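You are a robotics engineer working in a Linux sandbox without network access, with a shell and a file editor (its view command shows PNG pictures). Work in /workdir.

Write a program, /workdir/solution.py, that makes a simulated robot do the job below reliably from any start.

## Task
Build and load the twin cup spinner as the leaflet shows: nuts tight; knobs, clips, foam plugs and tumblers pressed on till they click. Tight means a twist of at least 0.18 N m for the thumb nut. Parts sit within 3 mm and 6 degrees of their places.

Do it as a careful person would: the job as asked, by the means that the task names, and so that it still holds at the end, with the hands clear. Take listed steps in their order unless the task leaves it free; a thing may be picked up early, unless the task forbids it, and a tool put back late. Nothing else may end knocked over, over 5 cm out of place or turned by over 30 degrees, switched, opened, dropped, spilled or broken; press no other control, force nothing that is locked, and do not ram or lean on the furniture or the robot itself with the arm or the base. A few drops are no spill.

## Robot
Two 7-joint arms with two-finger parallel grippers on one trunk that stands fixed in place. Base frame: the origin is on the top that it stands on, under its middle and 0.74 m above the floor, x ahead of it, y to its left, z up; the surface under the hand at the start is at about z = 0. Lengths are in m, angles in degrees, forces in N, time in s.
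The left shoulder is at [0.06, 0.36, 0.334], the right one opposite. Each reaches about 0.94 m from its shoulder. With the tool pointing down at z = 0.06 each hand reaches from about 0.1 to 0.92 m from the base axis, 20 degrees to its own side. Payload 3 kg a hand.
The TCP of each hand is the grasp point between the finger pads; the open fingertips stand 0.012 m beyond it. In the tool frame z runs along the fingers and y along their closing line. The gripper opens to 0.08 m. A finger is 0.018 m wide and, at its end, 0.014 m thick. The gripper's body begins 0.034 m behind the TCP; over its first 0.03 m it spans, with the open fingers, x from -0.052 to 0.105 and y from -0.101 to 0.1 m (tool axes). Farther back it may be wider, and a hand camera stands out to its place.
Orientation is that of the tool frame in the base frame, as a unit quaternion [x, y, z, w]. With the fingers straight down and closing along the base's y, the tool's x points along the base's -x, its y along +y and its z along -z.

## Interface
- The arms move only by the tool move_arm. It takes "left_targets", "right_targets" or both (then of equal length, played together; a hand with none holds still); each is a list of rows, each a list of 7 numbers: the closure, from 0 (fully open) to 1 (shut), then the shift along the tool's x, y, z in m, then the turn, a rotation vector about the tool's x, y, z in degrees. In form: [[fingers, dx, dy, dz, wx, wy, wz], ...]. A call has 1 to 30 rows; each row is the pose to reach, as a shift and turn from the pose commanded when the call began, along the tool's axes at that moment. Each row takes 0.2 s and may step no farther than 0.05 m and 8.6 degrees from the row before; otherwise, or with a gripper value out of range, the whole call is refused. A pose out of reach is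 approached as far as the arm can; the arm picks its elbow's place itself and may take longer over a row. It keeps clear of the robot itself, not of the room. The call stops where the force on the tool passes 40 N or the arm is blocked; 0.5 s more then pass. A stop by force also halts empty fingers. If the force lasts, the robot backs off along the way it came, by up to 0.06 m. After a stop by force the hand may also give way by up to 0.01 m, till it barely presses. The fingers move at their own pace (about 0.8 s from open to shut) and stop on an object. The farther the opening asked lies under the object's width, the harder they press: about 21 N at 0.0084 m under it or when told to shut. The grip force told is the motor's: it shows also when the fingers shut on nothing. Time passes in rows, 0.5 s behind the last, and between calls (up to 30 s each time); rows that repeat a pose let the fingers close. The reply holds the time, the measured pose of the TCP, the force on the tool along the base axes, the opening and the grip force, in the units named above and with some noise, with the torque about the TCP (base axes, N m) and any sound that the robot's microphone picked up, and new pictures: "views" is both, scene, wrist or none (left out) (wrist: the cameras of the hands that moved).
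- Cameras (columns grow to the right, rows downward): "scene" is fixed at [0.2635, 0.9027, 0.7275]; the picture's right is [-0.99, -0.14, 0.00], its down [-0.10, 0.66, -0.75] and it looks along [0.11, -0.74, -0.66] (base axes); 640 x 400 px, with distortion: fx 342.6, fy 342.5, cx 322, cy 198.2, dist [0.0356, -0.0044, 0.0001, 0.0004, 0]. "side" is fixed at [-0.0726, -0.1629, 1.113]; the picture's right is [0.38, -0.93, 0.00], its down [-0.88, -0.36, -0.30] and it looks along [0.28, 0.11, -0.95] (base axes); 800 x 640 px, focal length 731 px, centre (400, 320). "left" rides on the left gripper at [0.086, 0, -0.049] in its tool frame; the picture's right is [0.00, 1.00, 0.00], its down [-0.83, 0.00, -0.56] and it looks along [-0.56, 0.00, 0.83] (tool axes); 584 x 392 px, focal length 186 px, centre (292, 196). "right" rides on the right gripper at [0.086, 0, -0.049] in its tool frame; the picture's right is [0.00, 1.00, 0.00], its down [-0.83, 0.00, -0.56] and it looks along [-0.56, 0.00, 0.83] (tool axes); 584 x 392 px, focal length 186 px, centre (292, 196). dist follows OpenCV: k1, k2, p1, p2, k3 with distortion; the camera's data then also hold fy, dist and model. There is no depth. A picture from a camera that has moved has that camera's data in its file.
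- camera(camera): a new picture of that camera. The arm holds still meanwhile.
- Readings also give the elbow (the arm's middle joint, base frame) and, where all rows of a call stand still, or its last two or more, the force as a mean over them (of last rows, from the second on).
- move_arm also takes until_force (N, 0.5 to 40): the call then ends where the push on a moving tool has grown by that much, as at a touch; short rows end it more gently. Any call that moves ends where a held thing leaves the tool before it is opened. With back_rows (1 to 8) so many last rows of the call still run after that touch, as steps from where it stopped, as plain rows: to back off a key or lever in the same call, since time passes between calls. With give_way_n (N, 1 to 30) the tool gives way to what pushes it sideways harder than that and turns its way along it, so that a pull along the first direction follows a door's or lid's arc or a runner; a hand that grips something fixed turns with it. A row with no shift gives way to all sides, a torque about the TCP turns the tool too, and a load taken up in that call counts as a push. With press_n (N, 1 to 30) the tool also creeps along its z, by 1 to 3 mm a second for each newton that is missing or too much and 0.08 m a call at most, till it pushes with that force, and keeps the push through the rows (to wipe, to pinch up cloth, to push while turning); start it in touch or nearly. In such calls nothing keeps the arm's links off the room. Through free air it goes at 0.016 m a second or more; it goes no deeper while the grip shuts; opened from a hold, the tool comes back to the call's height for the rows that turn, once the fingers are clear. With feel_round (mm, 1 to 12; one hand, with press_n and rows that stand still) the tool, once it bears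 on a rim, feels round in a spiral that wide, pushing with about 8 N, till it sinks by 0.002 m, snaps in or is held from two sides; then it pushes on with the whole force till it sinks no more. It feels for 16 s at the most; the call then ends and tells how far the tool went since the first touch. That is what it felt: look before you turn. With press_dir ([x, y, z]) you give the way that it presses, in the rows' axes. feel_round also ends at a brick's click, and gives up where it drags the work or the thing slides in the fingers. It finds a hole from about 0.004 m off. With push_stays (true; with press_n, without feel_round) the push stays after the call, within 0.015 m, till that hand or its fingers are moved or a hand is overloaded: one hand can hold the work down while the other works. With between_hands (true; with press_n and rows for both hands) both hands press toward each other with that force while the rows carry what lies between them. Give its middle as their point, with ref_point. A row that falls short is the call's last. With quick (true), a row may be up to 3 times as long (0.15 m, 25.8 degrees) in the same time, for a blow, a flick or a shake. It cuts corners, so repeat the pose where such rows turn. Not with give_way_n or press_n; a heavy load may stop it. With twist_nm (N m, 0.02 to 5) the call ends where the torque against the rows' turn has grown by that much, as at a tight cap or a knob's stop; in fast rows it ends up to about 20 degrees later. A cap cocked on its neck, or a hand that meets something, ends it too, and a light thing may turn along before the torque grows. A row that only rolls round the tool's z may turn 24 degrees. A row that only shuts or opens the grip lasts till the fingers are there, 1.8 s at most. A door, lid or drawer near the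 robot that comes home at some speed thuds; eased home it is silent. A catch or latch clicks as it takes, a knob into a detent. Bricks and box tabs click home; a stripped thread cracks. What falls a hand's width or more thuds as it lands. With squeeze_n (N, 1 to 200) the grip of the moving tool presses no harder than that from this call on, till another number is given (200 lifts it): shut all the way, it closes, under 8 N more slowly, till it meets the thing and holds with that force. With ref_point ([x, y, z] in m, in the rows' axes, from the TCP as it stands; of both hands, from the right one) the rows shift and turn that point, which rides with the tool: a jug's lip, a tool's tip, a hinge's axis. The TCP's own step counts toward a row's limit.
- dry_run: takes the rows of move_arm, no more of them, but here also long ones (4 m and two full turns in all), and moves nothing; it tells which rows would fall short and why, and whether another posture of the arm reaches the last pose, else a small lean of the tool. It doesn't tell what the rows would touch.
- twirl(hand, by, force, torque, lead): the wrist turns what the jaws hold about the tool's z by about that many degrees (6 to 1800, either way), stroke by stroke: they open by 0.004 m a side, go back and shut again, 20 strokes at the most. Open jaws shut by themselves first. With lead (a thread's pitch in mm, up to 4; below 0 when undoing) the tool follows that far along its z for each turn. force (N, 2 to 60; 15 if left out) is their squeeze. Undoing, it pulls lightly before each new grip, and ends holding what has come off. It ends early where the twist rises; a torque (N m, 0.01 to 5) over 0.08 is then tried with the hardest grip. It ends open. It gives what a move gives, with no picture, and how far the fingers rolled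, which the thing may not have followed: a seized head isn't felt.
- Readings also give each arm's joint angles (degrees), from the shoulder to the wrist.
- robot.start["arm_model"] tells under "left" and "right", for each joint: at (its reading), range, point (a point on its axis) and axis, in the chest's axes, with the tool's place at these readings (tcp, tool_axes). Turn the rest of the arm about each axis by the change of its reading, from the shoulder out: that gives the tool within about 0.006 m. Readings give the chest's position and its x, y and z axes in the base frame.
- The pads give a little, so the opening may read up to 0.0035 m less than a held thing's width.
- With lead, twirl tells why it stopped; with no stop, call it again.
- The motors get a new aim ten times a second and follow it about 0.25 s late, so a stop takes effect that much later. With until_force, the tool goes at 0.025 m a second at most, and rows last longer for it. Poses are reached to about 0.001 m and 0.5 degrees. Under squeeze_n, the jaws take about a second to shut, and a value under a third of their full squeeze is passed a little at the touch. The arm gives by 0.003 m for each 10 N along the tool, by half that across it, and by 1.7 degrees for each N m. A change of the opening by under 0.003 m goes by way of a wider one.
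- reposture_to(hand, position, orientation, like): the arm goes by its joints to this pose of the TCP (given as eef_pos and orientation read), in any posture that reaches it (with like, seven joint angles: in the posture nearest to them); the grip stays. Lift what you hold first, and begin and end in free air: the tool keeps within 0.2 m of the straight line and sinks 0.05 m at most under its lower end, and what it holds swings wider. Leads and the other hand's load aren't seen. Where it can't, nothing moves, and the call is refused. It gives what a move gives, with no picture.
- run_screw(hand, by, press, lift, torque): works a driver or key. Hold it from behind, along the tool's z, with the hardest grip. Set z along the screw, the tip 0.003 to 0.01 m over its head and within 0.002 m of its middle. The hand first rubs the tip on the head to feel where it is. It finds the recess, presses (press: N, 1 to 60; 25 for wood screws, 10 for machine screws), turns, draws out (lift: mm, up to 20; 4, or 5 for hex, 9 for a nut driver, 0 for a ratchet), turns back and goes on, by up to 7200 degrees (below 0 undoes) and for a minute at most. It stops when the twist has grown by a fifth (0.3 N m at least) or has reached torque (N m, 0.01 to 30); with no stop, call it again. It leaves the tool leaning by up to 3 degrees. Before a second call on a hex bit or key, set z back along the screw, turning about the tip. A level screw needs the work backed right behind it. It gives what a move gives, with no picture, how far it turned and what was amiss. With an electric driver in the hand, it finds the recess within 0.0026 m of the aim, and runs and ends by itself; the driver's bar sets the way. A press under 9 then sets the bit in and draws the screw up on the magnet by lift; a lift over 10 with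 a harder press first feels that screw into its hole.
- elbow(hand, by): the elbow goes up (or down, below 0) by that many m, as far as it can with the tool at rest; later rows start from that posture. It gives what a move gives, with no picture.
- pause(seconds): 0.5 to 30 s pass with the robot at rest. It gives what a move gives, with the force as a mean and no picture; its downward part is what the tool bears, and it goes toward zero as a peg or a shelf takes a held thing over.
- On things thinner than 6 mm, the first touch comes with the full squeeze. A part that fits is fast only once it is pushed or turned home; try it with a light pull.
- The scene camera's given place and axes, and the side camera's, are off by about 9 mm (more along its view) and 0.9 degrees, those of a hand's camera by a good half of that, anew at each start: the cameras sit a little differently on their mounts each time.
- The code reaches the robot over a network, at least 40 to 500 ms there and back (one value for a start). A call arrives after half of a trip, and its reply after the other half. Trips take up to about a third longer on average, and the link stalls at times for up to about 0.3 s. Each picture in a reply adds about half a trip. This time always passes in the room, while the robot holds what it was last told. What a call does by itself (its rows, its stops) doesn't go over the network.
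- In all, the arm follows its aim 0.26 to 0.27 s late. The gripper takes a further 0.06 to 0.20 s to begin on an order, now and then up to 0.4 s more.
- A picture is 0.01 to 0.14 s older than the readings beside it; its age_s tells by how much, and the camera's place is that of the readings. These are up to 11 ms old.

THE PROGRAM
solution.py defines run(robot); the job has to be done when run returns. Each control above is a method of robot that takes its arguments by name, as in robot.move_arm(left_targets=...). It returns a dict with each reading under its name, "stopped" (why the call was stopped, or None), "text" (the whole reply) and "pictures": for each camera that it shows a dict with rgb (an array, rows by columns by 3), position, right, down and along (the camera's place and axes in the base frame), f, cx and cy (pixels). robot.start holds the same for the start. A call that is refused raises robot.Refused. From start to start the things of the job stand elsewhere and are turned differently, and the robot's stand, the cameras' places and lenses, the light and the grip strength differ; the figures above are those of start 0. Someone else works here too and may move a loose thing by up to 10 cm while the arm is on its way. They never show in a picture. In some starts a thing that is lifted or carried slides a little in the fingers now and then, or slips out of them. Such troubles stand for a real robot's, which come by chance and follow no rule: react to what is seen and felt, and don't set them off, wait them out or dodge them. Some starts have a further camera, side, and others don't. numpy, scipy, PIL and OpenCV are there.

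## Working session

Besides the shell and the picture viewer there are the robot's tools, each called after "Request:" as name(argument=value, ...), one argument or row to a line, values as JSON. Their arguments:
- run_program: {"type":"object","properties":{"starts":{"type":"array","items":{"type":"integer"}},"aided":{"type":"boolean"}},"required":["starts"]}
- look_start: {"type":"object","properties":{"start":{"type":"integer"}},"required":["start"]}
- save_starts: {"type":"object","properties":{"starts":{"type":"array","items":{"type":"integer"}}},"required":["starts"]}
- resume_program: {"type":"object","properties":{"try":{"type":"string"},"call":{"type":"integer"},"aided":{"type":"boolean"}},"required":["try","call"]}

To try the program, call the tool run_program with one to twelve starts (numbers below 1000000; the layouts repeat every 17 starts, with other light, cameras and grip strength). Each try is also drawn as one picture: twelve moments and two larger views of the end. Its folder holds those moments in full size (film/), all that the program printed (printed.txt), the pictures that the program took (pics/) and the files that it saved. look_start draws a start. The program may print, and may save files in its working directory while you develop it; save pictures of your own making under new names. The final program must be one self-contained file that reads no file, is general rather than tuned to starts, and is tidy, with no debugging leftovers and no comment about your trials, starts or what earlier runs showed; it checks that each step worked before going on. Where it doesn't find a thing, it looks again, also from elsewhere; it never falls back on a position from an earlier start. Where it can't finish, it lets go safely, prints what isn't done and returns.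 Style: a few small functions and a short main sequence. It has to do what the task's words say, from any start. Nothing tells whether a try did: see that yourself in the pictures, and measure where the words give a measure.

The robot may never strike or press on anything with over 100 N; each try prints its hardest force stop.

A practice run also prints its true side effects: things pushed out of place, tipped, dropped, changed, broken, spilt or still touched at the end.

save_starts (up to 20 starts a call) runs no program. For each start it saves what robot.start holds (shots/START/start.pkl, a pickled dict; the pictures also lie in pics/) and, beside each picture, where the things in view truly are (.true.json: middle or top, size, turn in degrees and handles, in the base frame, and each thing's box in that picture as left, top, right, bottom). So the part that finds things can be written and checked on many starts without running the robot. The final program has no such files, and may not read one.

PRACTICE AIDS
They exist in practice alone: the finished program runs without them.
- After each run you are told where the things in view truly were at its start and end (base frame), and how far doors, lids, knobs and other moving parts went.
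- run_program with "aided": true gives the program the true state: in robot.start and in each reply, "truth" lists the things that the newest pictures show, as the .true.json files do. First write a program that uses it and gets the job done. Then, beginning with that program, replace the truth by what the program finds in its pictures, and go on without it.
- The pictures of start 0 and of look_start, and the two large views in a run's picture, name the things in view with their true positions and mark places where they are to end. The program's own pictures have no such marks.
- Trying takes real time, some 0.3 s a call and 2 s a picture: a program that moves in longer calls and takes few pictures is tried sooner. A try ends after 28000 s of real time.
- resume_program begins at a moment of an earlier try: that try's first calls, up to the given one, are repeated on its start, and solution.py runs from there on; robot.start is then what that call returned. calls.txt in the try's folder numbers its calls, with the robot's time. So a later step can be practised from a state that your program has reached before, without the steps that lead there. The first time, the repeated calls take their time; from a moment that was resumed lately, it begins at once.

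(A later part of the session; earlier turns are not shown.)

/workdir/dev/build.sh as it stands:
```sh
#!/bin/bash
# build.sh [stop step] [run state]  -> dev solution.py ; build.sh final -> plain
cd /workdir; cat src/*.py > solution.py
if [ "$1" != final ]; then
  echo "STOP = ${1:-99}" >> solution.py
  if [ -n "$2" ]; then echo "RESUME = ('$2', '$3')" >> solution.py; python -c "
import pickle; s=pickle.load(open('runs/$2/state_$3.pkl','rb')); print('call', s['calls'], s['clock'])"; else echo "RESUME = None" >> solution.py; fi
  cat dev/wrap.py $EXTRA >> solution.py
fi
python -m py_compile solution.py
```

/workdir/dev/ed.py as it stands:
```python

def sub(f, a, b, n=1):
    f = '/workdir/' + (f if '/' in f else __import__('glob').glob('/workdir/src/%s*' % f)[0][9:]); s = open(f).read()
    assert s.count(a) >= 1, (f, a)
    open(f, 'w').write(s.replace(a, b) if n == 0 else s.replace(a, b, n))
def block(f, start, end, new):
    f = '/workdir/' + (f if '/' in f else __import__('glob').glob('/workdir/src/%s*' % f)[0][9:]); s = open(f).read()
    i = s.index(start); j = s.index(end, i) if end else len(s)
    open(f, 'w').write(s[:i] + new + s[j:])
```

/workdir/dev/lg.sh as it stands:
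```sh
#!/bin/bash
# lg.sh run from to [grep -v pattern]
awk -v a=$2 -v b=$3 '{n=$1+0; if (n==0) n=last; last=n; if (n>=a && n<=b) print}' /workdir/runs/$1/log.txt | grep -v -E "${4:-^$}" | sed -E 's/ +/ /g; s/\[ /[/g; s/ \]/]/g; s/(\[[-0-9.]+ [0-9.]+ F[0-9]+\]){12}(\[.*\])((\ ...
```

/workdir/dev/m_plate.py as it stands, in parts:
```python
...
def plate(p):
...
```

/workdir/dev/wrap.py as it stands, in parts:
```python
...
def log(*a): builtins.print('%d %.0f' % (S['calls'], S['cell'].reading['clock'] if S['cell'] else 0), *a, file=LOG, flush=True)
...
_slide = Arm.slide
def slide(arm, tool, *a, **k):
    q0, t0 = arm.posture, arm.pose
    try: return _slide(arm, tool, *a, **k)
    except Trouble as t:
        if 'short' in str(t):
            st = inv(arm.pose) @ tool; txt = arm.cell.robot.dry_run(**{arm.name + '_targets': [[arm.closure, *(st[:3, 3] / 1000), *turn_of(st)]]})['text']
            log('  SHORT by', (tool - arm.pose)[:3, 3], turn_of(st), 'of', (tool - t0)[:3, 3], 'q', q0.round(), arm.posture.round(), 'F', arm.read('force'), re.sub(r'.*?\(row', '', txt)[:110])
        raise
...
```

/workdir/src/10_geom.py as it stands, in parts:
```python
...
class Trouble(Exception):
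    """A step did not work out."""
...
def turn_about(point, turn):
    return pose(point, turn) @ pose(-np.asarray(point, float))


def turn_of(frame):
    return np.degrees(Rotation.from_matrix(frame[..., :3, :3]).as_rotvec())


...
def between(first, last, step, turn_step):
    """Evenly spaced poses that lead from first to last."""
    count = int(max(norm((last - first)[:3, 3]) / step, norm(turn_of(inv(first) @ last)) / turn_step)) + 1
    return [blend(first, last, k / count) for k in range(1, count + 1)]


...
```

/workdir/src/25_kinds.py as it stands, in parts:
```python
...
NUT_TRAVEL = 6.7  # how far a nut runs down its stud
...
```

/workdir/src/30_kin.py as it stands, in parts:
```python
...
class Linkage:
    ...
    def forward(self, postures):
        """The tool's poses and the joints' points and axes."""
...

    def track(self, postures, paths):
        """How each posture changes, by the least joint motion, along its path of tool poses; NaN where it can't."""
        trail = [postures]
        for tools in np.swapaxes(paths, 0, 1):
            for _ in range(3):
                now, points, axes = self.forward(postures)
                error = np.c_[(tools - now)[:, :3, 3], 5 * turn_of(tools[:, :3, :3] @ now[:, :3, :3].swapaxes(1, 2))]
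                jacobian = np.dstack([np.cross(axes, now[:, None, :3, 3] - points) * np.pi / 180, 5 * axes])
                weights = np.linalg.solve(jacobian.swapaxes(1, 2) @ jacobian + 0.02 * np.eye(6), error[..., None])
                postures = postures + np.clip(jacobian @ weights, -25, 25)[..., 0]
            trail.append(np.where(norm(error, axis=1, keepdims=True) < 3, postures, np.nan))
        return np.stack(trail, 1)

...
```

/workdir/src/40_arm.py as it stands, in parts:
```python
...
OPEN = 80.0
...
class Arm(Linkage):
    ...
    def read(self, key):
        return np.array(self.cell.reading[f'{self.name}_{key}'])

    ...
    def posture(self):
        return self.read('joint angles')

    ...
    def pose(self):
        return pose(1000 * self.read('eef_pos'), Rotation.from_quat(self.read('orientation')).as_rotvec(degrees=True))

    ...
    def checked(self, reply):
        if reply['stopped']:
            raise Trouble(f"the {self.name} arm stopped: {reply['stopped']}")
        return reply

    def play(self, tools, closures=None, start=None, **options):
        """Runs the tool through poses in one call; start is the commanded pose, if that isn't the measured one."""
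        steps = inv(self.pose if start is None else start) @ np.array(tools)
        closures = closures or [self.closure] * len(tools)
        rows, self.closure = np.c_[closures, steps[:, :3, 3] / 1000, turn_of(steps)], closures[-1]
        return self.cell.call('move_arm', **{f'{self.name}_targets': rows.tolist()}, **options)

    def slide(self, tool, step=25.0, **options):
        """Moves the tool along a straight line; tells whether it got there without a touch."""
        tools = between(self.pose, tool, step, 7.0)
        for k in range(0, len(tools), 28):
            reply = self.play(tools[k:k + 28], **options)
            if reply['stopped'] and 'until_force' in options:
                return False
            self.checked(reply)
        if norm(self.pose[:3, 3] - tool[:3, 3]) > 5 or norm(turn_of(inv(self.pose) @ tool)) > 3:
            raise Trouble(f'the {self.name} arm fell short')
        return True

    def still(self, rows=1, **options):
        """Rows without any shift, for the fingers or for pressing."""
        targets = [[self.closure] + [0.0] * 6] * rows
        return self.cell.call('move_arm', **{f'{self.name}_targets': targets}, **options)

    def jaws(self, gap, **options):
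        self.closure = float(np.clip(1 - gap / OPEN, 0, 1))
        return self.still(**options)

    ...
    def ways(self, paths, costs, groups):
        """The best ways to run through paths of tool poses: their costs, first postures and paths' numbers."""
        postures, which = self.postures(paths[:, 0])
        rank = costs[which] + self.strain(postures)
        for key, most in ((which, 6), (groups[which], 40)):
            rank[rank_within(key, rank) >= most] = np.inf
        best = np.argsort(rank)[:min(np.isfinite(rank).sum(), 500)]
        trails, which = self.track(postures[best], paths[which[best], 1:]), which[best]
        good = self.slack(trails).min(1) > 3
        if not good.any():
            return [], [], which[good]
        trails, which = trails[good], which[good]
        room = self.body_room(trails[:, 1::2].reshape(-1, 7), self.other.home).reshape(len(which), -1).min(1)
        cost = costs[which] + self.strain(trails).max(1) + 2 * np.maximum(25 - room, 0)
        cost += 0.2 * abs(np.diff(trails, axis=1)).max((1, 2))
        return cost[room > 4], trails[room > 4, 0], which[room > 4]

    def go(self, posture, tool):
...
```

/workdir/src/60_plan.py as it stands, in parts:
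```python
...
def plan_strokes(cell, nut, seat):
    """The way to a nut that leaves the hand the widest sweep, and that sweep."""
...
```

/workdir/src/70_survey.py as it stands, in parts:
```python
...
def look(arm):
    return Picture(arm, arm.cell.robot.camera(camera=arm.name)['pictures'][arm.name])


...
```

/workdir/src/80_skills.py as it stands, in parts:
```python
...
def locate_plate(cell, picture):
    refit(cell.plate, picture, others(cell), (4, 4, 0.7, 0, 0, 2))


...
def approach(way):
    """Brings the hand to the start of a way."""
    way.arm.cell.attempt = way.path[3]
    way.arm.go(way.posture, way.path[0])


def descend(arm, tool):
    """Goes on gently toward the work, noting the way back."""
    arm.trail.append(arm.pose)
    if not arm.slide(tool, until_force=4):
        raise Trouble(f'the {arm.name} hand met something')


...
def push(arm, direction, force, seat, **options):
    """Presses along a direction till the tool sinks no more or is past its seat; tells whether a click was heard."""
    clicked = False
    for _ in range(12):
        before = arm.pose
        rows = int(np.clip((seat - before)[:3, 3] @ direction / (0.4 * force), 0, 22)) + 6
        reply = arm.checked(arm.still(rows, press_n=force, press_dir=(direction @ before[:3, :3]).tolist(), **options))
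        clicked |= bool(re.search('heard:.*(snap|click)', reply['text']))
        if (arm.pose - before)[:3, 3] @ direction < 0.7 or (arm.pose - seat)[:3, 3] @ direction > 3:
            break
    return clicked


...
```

```bash
cd /workdir && W=330 dev/lg.sh 031_start26 434 443 'plate \[|hold|File|^ ' 
```

```text
435 1210 ~ move_arm heard: snap None
435 1210 > 14 rows to [0. 0. 0.] {'press_n': 4} at [290.4 -304.9 115.2] F [0.0, 1.8, 5.0] gap 20.4 
436 1214 > 6 rows to [0. 0. 0.] {'press_n': 4} at [290.4 -304.9 115.2] F [-0.4, 0.4, 4.2] gap 20.4 
436 1216 push 4 left 0.1 side [0. 0.7 0.] F [-0.4 -0.4 4.2] T [2. 3. -2.] CLICK
437 1216 > 6 rows to [0. 0. 0.] {'press_n': 12} at [290.4 -304.9 115.2] F [-1.6, 4.7, 11.8] gap 20.4 
437 1218 push 12 left 0.1 side [0. 0.7 0.] F [-4.8 -1.3 11.8] T [-0. 10. 1.] 
438 1218 > 1 rows to [0. 0. 0.] {} at [290.4 -304.9 115.1] F [0.3, -0.1, 0.6] gap 28.4 
439 1220 > 1 rows to [3.2 -0.3 -12.7] {} at [290.5 -304.7 121.7] F [-0.5, -0.7, -0.2] gap 28.4 
440 1220 SHORT by [0.2 0. 6.5] [0.1 -0.1 -0.1] of [0.3 0.2 13.1] q [56. 39. 16. 103. -10. 26. -191.] [56. 38. 16. 103. -10. 26. -191.] F [-0.5 -0.7 -0.2] every row is in reach
440 1220 PRINT Trying again: the left arm fell short
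441 1220 > 2 rows to [7.9 -1.6 -27.2] {} at [293.2 -305. 149.6] F [0.0, 0.2, -0.5] gap 28.4 
442 1221 > 2 rows to [8.8 2.4 -32.1] {} at [290. -305.5 183.8] F [-0.8, 0.2, 0.2] gap 28.4 
442 1222 Traceback (most recent call last):
IndexError: list index out of range
```

```bash
cd /workdir && python - <<'EOF'
exec(open('dev/ed.py').read())
block('40', '    def slide(', '    def still(', '''    def slide(self, tool, step=25.0, **options):
        """Moves the tool along a straight line; tells whether it got there without a touch."""
        for _ in range(3):
            reply = self.play(between(self.pose, tool, step, 7.0)[:28], **options)
            if reply['stopped'] and 'until_force' in options:
                return False
            self.checked(reply)
            if norm((tool - self.pose)[:3, 3]) < 3.5 and norm(turn_of(inv(self.pose) @ tool)) < 2.5:
                return True
        raise Trouble(f'the {self.name} arm fell short')

''')
sub('30', '''    def track(self, postures, paths):''', '''    def jacobians(self, postures):
        """The tool's poses, and how it shifts and turns with each joint; a degree counts as 5 mm."""
        tools, points, axes = self.forward(postures)
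        return tools, np.dstack([np.cross(axes, tools[:, None, :3, 3] - points) * np.pi / 180, 5 * axes])

    def agility(self, postures):
        """How readily the tool moves in its worst direction: zero in a singular posture, about two in a good one."""
        return np.linalg.svd(self.jacobians(postures)[1], compute_uv=False)[:, -1]

    def track(self, postures, paths):''')
sub('30', "                now, points, axes = self.forward(postures)\n", "                now, jacobian = self.jacobians(postures)\n")
sub('30', "                jacobian = np.dstack([np.cross(axes, now[:, None, :3, 3] - points) * np.pi / 180, 5 * axes])\n", "")
sub('40', "        cost += 0.2 * abs(np.diff(trails, axis=1)).max((1, 2))\n", "        cost += 0.2 * abs(np.diff(trails, axis=1)).max((1, 2))\n        cost += 70 * np.maximum(1.3 - np.minimum(self.agility(trails[:, 3]), self.agility(trails[:, -1])), 0)\n")
sub('80', "        reply = arm.checked(arm.still(rows, press_n=force, press_dir=(direction @ before[:3, :3]).tolist(), **options))\n",
          "        reply = arm.still(rows, press_n=force, press_dir=(direction @ before[:3, :3]).tolist(), **options)\n")
sub('80', "        if (arm.pose - before)[:3, 3] @ direction < 0.7 or (arm.pose - seat)[:3, 3] @ direction > 3:", "        if reply['stopped'] or (arm.pose - before)[:3, 3] @ direction < 0.7 or (arm.pose - seat)[:3, 3] @ direction > 3:")
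EOF
cat > /tmp/x.py <<'EOF'
def tighten(cell, nut):
    way, sweep = plan_strokes(cell, nut, pose(-NUT_TRAVEL * Z) @ nut.pose)
    arm, start = way.arm, inv(cell.plate.pose) @ way.place @ way.grasp.tool
    arm.jaws(way.gap); approach(way); locate_plate(cell, look(arm)); descend(arm, cell.plate.pose @ start); start = cell.plate.pose @ start; n = 0
    for count in range(45):
        now = arm.pose; t0 = cell.reading['clock']
        commanded = now @ pose(-(arm.read('force') @ now[:3, :3]) * (0.15, 0.15, 0.3) * (norm(arm.read('force')) > 2))
        back = [commanded] + between(commanded, start, 25, 8.3)
        onward = [start] + between(start, turn_about(start[:3, 3], -sweep * Z) @ start, 25, 8.3)
        closures = [1 - way.gap / OPEN] * len(back) + [0.8] * len(onward)
        mode = 0 if n < 3 else 1 if n < 6 else 2
        if mode == 0: r = arm.play(back + onward, closures, commanded, twist_nm=0.21)
        if mode == 1: r = arm.play(back + onward, closures, commanded)
        if mode == 2:
            arm.play(back + onward[:1], closures[:len(back) + 1], commanded); arm.jaws(0); r = arm.play(between(arm.pose, turn_about(start[:3, 3], -20 * Z) @ start, 25, 2), twist_nm=0.21)
        log(count, mode, '%.1f s' % (cell.reading['clock'] - t0), 'turn %.0f' % turn_of(arm.pose @ inv(start))[2], 'T %.2f' % arm.read('torque')[2], 'gap %.1f' % arm.gap, 'F %.0f' % norm(arm.read('force')), arm.read('grasp_force'), arm.posture.round())
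        n += bool(r['stopped'] or n >= 3)
        if n > 9: break
    raise KeyboardInterrupt
EOF
EXTRA=/tmp/x.py dev/build.sh 8 029_start21 05t
```

```text
call 360 814.7
```

Request:
resume_program(
  try="029_start21",
  call=360,
)

```text
start 21: the program ran to its end; ended at 1078 s after 54 calls; force stops 1, the hardest at 40 N; side effects: twin nut2 is still touched; picture: runs/032_start21/film.png
truly, at the start (base frame, m): spinner base plate middle [0.349, -0.422, 0.01], turned -98.0 degrees; support bridge middle [0.313, 0.004, 0.021], turned -95.0 degrees; spinner motor middle [0.203, -0.139, 0.048], turned -93.0 degrees; bearing saddle middle [0.567, -0.048, 0.015], turned -99.0 degrees; drip tray middle [0.161, -0.728, 0.008], turned -55.0 degrees; pink collar arm middle [0.441, -0.754, 0.027], turned -176.0 degrees; spinner motor middle [0.302, -0.119, 0.048], turned -102.0 degrees; bearing saddle middle [0.575, 0.001, 0.015], turned -102.0 degrees; drip tray middle [0.285, -0.732, 0.008], turned -99.0 degrees; green collar arm middle [0.499, -0.75, 0.027], turned 4.0 degrees; speed knob middle [0.394, -0.153, 0.009], turned -109.0 degrees; keeper clip middle [0.559, -0.167, 0.027], turned -99.0 degrees; pink foam plug middle [0.155, -0.861, 0.064], turned -77.0 degrees; black skinny tumbler middle [0.193, -0.955, 0.065], turned -108.0 degrees; speed knob middle [0.439, -0.19, 0.009], turned -68.0 degrees; keeper clip middle [0.491, -0.147, 0.027], turned -88.0 degrees
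truly, at the end (base frame, m): spinner base plate middle [0.349, -0.421, 0.01], turned -98.0 degrees; support bridge middle [0.351, -0.406, 0.028], turned -98.0 degrees; spinner motor middle [0.306, -0.29, 0.055], turned -97.0 degrees; bearing saddle middle [0.567, -0.048, 0.015], turned -99.0 degrees; drip tray middle [0.161, -0.728, 0.008], turned -55.0 degrees; pink collar arm middle [0.441, -0.754, 0.027], turned -176.0 degrees; spinner motor middle [0.425, -0.307, 0.055], turned -98.0 degrees; bearing saddle middle [0.575, 0.001, 0.015], turned -102.0 degrees; drip tray middle [0.285, -0.732, 0.008], turned -99.0 degrees; green collar arm middle [0.499, -0.75, 0.027], turned 4.0 degrees; speed knob middle [0.394, -0.153, 0.009], turned -109.0 degrees; keeper clip middle [0.559, -0.167, 0.027], turned -99.0 degrees; pink foam plug middle [0.155, -0.861, 0.064], turned -77.0 degrees; black skinny tumbler middle [0.193, -0.955, 0.065], turned -108.0 degrees; speed knob middle [0.439, -0.19, 0.009], turned -68.0 degrees; keeper clip middle [0.491, -0.147, 0.027], turned -88.0 degrees
resumed, posture off by [0.0, 0.0]
step 5 cpu 5 MB 100 |
```

```bash
cd /workdir && W=190 dev/lg.sh 032_start21 360 500 'plate \[|hold|File|^ ' 
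```

```text
360 811 == step 5 tighten cpu 1
360 811 strokes nut left cost 54 tilt -27 gap 32 width 25 at [0. 0. 18.] sweep 75
365 826 0 0 3.7 s turn -75 T 0.00 gap 25.4 F 7 30.0 [19. 59. 45. 107. -30. 22. -56.]
366 833 1 0 6.3 s turn -75 T 0.01 gap 25.4 F 5 26.7 [18. 60. 46. 107. -32. 23. -54.]
367 839 2 0 6.3 s turn -75 T -0.05 gap 25.4 F 3 29.8 [18. 60. 46. 107. -33. 23. -53.]
368 845 3 0 5.9 s turn -75 T 0.00 gap 25.4 F 4 26.5 [17. 61. 47. 107. -35. 24. -53.]
369 851 4 0 6.2 s turn -75 T 0.01 gap 25.2 F 5 26.3 [17. 62. 48. 107. -36. 23. -51.]
370 858 5 0 6.5 s turn -75 T 0.01 gap 24.3 F 5 25.3 [16. 62. 48. 106. -37. 24. -51.]
371 865 6 0 7.1 s turn -75 T -0.04 gap 24.4 F 6 30.0 [16. 63. 48. 106. -39. 24. -50.]
372 871 7 0 6.1 s turn -75 T 0.05 gap 24.7 F 7 25.0 [15. 63. 49. 106. -40. 25. -49.]
373 877 8 0 6.3 s turn -75 T 0.04 gap 25.0 F 5 28.1 [15. 64. 50. 106. -41. 25. -49.]
374 883 9 0 6.3 s turn -75 T -0.02 gap 25.1 F 5 27.6 [14. 64. 50. 106. -42. 25. -48.]
375 890 10 0 6.5 s turn -75 T 0.05 gap 25.3 F 7 27.0 [14. 65. 50. 106. -43. 25. -48.]
376 896 11 0 6.5 s turn -75 T 0.03 gap 25.4 F 7 27.7 [14. 65. 50. 106. -43. 26. -48.]
377 903 12 0 6.6 s turn -75 T -0.02 gap 25.4 F 9 26.8 [14. 65. 51. 106. -44. 26. -47.]
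378 910 13 0 7.0 s turn -75 T 0.03 gap 24.6 F 10 25.3 [14. 65. 51. 106. -44. 26. -47.]
379 916 14 0 6.3 s turn -75 T -0.02 gap 24.3 F 9 25.6 [13. 65. 51. 106. -45. 26. -47.]
380 923 15 0 6.8 s turn -75 T 0.02 gap 25.2 F 8 26.1 [14. 65. 51. 106. -45. 26. -46.]
381 930 16 0 6.7 s turn -75 T -0.03 gap 24.9 F 6 25.4 [12. 66. 52. 105. -46. 28. -46.]
382 936 17 0 6.3 s turn -75 T 0.00 gap 24.9 F 8 27.8 [12. 67. 53. 105. -48. 28. -44.]
383 943 18 0 7.0 s turn -75 T 0.01 gap 24.5 F 9 26.7 [12. 68. 53. 105. -50. 28. -44.]
384 949 19 0 6.2 s turn -75 T -0.02 gap 24.5 F 6 26.8 [11. 68. 54. 105. -50. 29. -44.]
385 956 20 0 6.7 s turn -75 T -0.01 gap 24.2 F 6 26.3 [11. 68. 54. 105. -51. 29. -43.]
386 962 21 0 6.5 s turn -75 T -0.04 gap 24.2 F 5 23.8 [11. 69. 54. 105. -51. 29. -43.]
387 969 22 0 6.5 s turn -75 T -0.02 gap 24.2 F 6 24.1 [11. 69. 54. 105. -51. 29. -43.]
388 975 23 0 6.5 s turn -75 T 0.00 gap 24.2 F 7 26.4 [11. 69. 54. 105. -51. 29. -43.]
389 982 24 0 6.4 s turn -75 T 0.07 gap 24.6 F 6 29.7 [11. 69. 54. 105. -51. 28. -43.]
390 988 25 0 6.4 s turn -75 T -0.01 gap 24.4 F 7 24.4 [11. 69. 54. 105. -51. 29. -43.]
391 994 26 0 6.3 s turn -75 T 0.04 gap 24.5 F 5 26.8 [11. 69. 54. 105. -52. 28. -43.]
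392 1001 27 0 6.1 s turn -75 T -0.04 gap 24.5 F 5 24.1 [10. 69. 55. 105. -52. 30. -43.]
393 1007 28 0 6.8 s turn -75 T -0.01 gap 24.5 F 4 23.9 [10. 70. 55. 105. -52. 30. -43.]
394 1013 29 0 5.9 s turn -75 T 0.03 gap 24.5 F 4 24.5 [10. 70. 55. 105. -52. 30. -42.]
395 1013 ~ move_arm stopped in row 20 (left hand): the torque grew by the amount asked; the commanded pose is now the measured one
395 1019 30 0 5.4 s turn -48 T -0.39 gap 24.3 F 1 26.5 [22. 57. 40. 109. -60. 11. -2.]
396 1019 ~ move_arm stopped in row 12 (left hand): the torque grew by the amount asked; the commanded pose is now the measured one
396 1023 31 0 4.2 s turn -19 T 0.00 gap 25.3 F 5 25.8 [51. 46. 9. 109. -66. -1. 50.]
397 1028 32 0 5.3 s turn -75 T 0.15 gap 25.3 F 4 28.8 [10. 69. 55. 105. -52. 30. -42.]
398 1035 33 0 6.6 s turn -75 T 0.05 gap 25.3 F 5 27.6 [10. 70. 55. 105. -53. 30. -42.]
399 1035 ~ move_arm stopped in row 16 (left hand): the torque grew by the amount asked; the commanded pose is now the measured one
399 1040 34 0 5.2 s turn -18 T 0.15 gap 24.6 F 2 26.1 [52. 46. 8. 109. -64. -1. 50.]
400 1045 35 1 4.6 s turn -75 T 0.15 gap 25.4 F 4 28.8 [10. 70. 55. 105. -52. 30. -42.]
401 1045 ~ move_arm stopped in row 12 (left hand): the force on the tool passed its limit at 40 N (the readings are from after the
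401 1048 36 1 3.8 s turn 0 T -0.16 gap 25.2 F 0 27.0 [65. 44. -4. 109. -67. 2. 76.]
402 1052 37 1 3.5 s turn -75 T 0.12 gap 25.2 F 2 27.2 [10. 70. 55. 105. -53. 30. -42.]
405 1057 ~ move_arm stopped in row 9 (left hand): the torque grew by the amount asked; the commanded pose is now the measured one
405 1060 38 2 7.6 s turn -15 T -0.10 gap 24.2 F 3 25.2 [54. 45. 6. 108. -69. -1. 58.]
408 1063 ~ move_arm stopped in row 10 (left hand): the torque grew by the amount asked; the commanded pose is now the measured one
408 1066 39 2 6.1 s turn -14 T -0.14 gap 24.6 F 4 24.7 [54. 45. 6. 109. -68. -1. 58.]
411 1069 ~ move_arm stopped in row 10 (left hand): the torque grew by the amount asked; the commanded pose is now the measured one
411 1072 40 2 6.1 s turn -15 T -0.17 gap 24.6 F 4 23.8 [54. 45. 5. 109. -68. -1. 57.]
414 1075 ~ move_arm stopped in row 11 (left hand): the torque grew by the amount asked; the commanded pose is now the measured one
414 1078 41 2 5.8 s turn -15 T -0.01 gap 24.4 F 3 23.4 [55. 45. 4. 109. -68. -2. 57.]
```

```bash
cd /workdir; ls; wc -l src/*.py dev/*; cat dev/build.sh; cat dev/wrap.py
```

```text
__pycache__
dev
pics
runs
shots
solution.py
src
start0
v
   240 src/10_geom.py
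    51 src/20_parts.py
    83 src/25_kinds.py
   135 src/30_kin.py
   236 src/40_arm.py
   258 src/50_vision.py
   154 src/60_plan.py
   171 src/70_survey.py
   303 src/80_skills.py
   103 src/90_main.py
    45 dev/base0.py
    65 dev/base1.py
    58 dev/base2.py
    10 dev/build.sh
    61 dev/cal.pkl
   121 dev/dfit.py
     9 dev/ed.py
    18 dev/fake.py
     1 dev/found17.pkl
     7 dev/found18.pkl
     2 dev/found19.pkl
     4 dev/found20.pkl
     1 dev/found21.pkl
     5 dev/found22.pkl
     4 dev/found23.pkl
     1 dev/found24.pkl
     3 dev/found25.pkl
     1 dev/found26.pkl
     1 dev/found27.pkl
     4 dev/found28.pkl
     3 dev/found29.pkl
     3 dev/found30.pkl
     3 dev/found31.pkl
     7 dev/found32.pkl
     0 dev/found33.pkl
    26 dev/kin.py
     3 dev/lg.sh
    33 dev/m_parts.py
    13 dev/m_plate.py
    13 dev/models.py
    10 dev/mont.py
    82 dev/off.py
    23 dev/ov.py
    20 dev/p1.py
    30 dev/par3.pkl
     1 dev/par3r.pkl
     3 dev/pf.py
    31 dev/pfit.py
    13 dev/sh.py
     7 dev/shots.py
    36 dev/survey1.py
     5 dev/sv.py
   117 dev/wrap.py
  2637 total
#!/bin/bash
# build.sh [stop step] [run state]  -> dev solution.py ; build.sh final -> plain
cd /workdir; cat src/*.py > solution.py
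if [ "$1" != final ]; then
  echo "STOP = ${1:-99}" >> solution.py
  if [ -n "$2" ]; then echo "RESUME = ('$2', '$3')" >> solution.py; python -c "
import pickle; s=pickle.load(open('runs/$2/state_$3.pkl','rb')); print('call', s['calls'], s['clock'])"; else echo "RESUME = None" >> solution.py; fi
  cat dev/wrap.py $EXTRA >> solution.py
fi
python -m py_compile solution.py


# ================= development wrapper =================
import pickle, time, traceback, builtins, glob, resource
np.set_printoptions(precision=1, suppress=True, linewidth=200, legacy='1.25')
G = globals(); LOG = open('log.txt', 'w'); LOOKS = []; S = dict(calls=0, cell=None, step=0, troubles=[], truth=None)
def log(*a): builtins.print('%d %.0f' % (S['calls'], S['cell'].reading['clock'] if S['cell'] else 0), *a, file=LOG, flush=True)
def print(*a):
    log('PRINT', *a); S['troubles'].append('%d@%d ' % (S['step'], S['calls']) + ' '.join(map(str, a))[:150].replace('Trying again: the ', ''))
class Proxy:
    def __init__(s, r): s.r = r; s.start = r.start; s.Refused = r.Refused
    def __getattr__(s, n):
        def f(**k):
            out = getattr(s.r, n)(**k); S['calls'] += 1; S['truth'] = out.get('truth') or S['truth']
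            h = re.findall('heard:.*', out.get('text', ''))
            if h or out.get('stopped'): log('  ~', n, *h, str(out.get('stopped'))[:110])
            if S.get('verbose') and n == 'move_arm':
                hand = 'left' if 'left_targets' in k else 'right'; rows = k[hand + '_targets']
                log('    >', len(rows), 'rows to', 1000 * np.array(rows[-1][1:4]), {a: b for a, b in k.items() if 'targets' not in a and 'dir' not in a}, 'at', 1000 * np.array(out[hand + '_eef_pos']), 'F', out[hand + '_force'], 'gap %.1f' % (1000 * out[hand + '_finger_gap']), out['text'].split('clock')[0][:200].replace('\n', ' '))
            return out
        return f
def wrap(name, before=None, after=None):
    f = G[name]
    def g(*a, **k):
        c = before(*a, **k) if before else None
        try: out = f(*a, **k)
        except Trouble:
            if after and name in ('spot',): after(c, None, *a, **k)
            raise
        if after: after(c, out, *a, **k)
        return out
    G[name] = g
def dd(a, b): return '[%.1f %.1f %.1f/%.1f]' % (*(b - a)[:3, 3], turn_of(b @ inv(a))[2])
def tl(T): return int(round(np.degrees(np.arccos(np.clip(-T[2, 2], -1, 1))))) * (1 if T[2, 0] > 0 else -1)
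def true_err(p):
    n = dict(arm='collar', plate='base plate').get(p.name.split()[-1], p.name.split()[-1]); c = p.centre
    t = [1000 * np.array(t['centre']) - c for t in S['truth'] or [] if n in t['name']]
    return 'true[%.1f %.1f %.1f]' % tuple(min(t, key=norm)) if t and min(map(norm, t)) < 110 else ''
def a_look(c, p, arm):
    cell = arm.cell; LOOKS.append(dict(call=S['calls'], arm=arm.name, tool=arm.pose, gap=arm.gap, mount=arm.mount, q=arm.posture, plate=cell.plate.pose, load=arm.load and arm.load.name, hold=arm.hold,
        parts=[(t.name, t.pose, t.place is not None, t.astray, t is arm.load) for t in cell.parts]))
wrap('look', None, a_look)
def a_spot(c, o, cell, part, pic, *a):
    s = likeness(S['seen'], [pic], others(cell, part)); log('  spot', part.name, dd(c, part.pose), 'like', s and round(s, 2), 'fit', dd(c, S['seen'].pose), true_err(part))
wrap('spot', lambda cell, part, *a: part.pose, a_spot)
wrap('locate_plate', lambda cell, *a: cell.plate.pose, lambda c, o, cell, *a: log('  plate', dd(c, cell.plate.pose), 'fit', dd(c, S['seen'].pose), 'found %.2f' % S['found'], true_err(cell.plate)))
def a_fit(c, o, thing, *a, **k): S['found'] = o; S['fit'] = (c, thing.pose)
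wrap('refit', None, lambda c, o, *a: S.update(seen=o))
wrap('fit', lambda thing, *a, **k: thing.pose, a_fit)
def a_hold(c, o, arm, pic):
    pts, fa = arm.imprint; m = lambda h: (pic.sample(pic.grain, pic.project(apply(pic.tool @ h, pts))) * fa).real.sum() / (len(pts) + 5)
    log('  hold %d %.2f gap %.1f' % (len(pts), m(arm.hold), arm.gap), true_err(arm.load))
    if not np.allclose(c, arm.hold): M = arm.hold @ inv(c); print('slid', arm.load.name, M[:3, 3], turn_of(M)[1].round(1), 'was %.2f' % m(c))
wrap('check_hold', lambda arm, pic: arm.hold, a_hold)
wrap('confirm', None, lambda c, o, cell, p, pic: log('  confirm', p.name, o[0], o[1] and round(o[1], 2), true_err(p)))
def a_push(c, o, arm, d, f, seat, **k):
    e = (seat - arm.pose)[:3, 3]; R = S['cell'].plate.pose[:3, :3]
    log('  push', f, k or '', 'left %.1f' % (e @ d), 'side', (e - d * (e @ d)) @ R, 'F', arm.read('force') @ R, 'T', (100 * arm.read('torque') @ R).round(), 'CLICK' if o else '')
wrap('push', None, a_push)
def wy(w): return '%s %s cost %d tilt %d gap %d width %d at %s' % (w.part.name, w.arm.name, w.cost, tl(w.path[0]), w.gap, w.grasp.width, w.grasp.tool[:3, 3])
wrap('take', lambda cell, w: log('take', wy(w)), lambda c, o, cell, w: log('  taken gap %.1f' % w.arm.gap, 'grip', w.arm.read('grasp_force'), 'F', w.arm.read('force'), 'slid', (w.arm.hold @ w.grasp.tool)[:3, 3]))
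wrap('mount', lambda cell, w, *a: log('mount', wy(w)), lambda c, o, cell, w, *a: log('  mounted'))
wrap('set_down', lambda cell, w: log('set_down', wy(w), w.place[:3, 3]))
wrap('plan_strokes', None, lambda c, o, *a: log('strokes', wy(o[0]), 'sweep', o[1]))
wrap('stroke', None, lambda c, o, arm, *a: LOG.write('[%.2f %.1f F%.0f]' % (o, arm.gap, norm(arm.read('force')))))
wrap('seek', lambda cell, p: log('seek', p.name, p.centre), lambda c, o, cell, p: log('  found', p.centre, turn_of(p.pose), true_err(p)))
wrap('find_walls', None, lambda c, o, cell, *a: log('walls', cell.room['back'].pose[0, 3].round(), cell.room['side'].pose[1, 3].round()))
wrap('find_plate', None, lambda c, o, cell: log('plate', cell.plate.pose[:2, 3], turn_of(cell.plate.pose), true_err(cell.plate)))
wrap('calibrate', None, lambda c, o, cell, p: log('calibrated', len(p), cell.plate.pose[:3, 3], turn_of(cell.plate.pose), true_err(cell.plate), *[np.r_[(inv(CAMERA) @ a.mount)[:3, 3], turn_of(inv(CAMERA) @ a.mount)] for a in cell.arms]))
wrap('search', None, lambda c, o, shape, *a, **k: o and log('<%s %s>' % (next((n for n, v in KINDS.items() if v.shape is shape), ''), ' '.join('%.2f' % t.score for t in o))))
wrap('drag_plate', lambda cell, w, stud, goal: log('drag', wy(w), dd(cell.plate.pose, goal)))
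_slide = Arm.slide
def slide(arm, tool, *a, **k):
    q0, t0 = arm.posture, arm.pose
    try: return _slide(arm, tool, *a, **k)
    except Trouble as t:
        if 'short' in str(t):
            st = inv(arm.pose) @ tool; txt = arm.cell.robot.dry_run(**{arm.name + '_targets': [[arm.closure, *(st[:3, 3] / 1000), *turn_of(st)]]})['text']
            log('  SHORT by', (tool - arm.pose)[:3, 3], turn_of(st), 'of', (tool - t0)[:3, 3], 'q', q0.round(), arm.posture.round(), 'F', arm.read('force'), re.sub(r'.*?\(row', '', txt)[:110])
        raise
Arm.slide = slide
def state(cell):
    return dict(calls=S['calls'], step=S['step'], clock=cell.reading['clock'], start={k: v for k, v in S['start'].items() if k not in ('pictures', 'truth')}, plate=cell.plate.pose,
        room={k: (t.name, t.pose) for k, t in cell.room.items()}, parts=[(p.name, p.pose, p.place, p.astray) for p in cell.parts], arms=[(a.mount, a.home, a.closure, a.posture) for a in cell.arms])
def b_persist(cell, action, *a):
    if action.__name__ == 'install': S['step'] += 1
    pickle.dump(state(cell), open('state_%02d%s.pkl' % (S['step'], 't' if action.__name__ == 'tighten' else ''), 'wb')); pickle.dump(LOOKS, open('looks.pkl', 'wb'))
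    log('== step', S['step'], action.__name__, a[0] if a and isinstance(a[0], str) else '', 'cpu %.0f' % time.process_time())
    if S['step'] > STOP: raise KeyboardInterrupt
wrap('persist', b_persist)
def restore(cell, st):
    cell.plate.pose = st['plate']; shapes = dict(wall=Shape(Solid((8, 2000), 2000, (0, 2000))), leaflet=LEAFLET_STAND, rack=RACK)
    cell.room = {k: Thing(n, shapes[n], p) for k, (n, p) in st['room'].items()}; cell.parts = [Part(p[0]) for p in st['parts']]
    for p, (_, *v) in zip(cell.parts, st['parts']): p.pose, p.place, p.astray = v
    cell.plate.riders = [p for p in cell.parts if p.place is not None]
    for a, v in zip(cell.arms, st['arms']): a.mount, a.home, a.closure = v[:3]
final_run = run
def run(robot):
    proxy = Proxy(robot); S['start'] = robot.start; init = Cell.__init__
    if RESUME:
        st = pickle.load(open('/workdir/runs/%s/state_%s.pkl' % RESUME, 'rb')); S['start'] = st['start']; proxy.start = {**st['start'], **robot.start}
        builtins.print('resumed, posture off by', [abs(v[3] - robot.start[h + '_joint angles']).max().round() for v, h in zip(st['arms'], ('left', 'right')) if len(v) > 3])
        skip = max(st['step'] - 1, 0); S['calls'], S['step'] = st['calls'], skip; steps = leaflet_steps()
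        def resumed(cell):
            restore(cell, st); G['leaflet_steps'] = lambda: steps
            if RESUME[1].endswith('t'):
                S['step'] += 1; persist(cell, tighten, min((p for p in cell.parts if p.place is not None), key=lambda p: norm((p.place - steps[skip][1])[:3, 3]))); del steps[0]
            del steps[:skip]
        G['survey'] = resumed; G['leaflet_steps'] = lambda: steps
        if st['step']: G['make_room'] = lambda *a: None
    def cell_init(s, r): init(s, r); S['cell'] = s
    Cell.__init__ = cell_init
    try: final_run(proxy)
    except KeyboardInterrupt: pass
    except Exception: log(traceback.format_exc()); builtins.print(traceback.format_exc()[-500:])
    pickle.dump(LOOKS, open('looks.pkl', 'wb'))
    builtins.print('step', S['step'], 'cpu %.0f' % time.process_time(), 'MB %d' % (resource.getrusage(0).ru_maxrss / 1e3), '|', ' | '.join(S['troubles'])[-700:])
```

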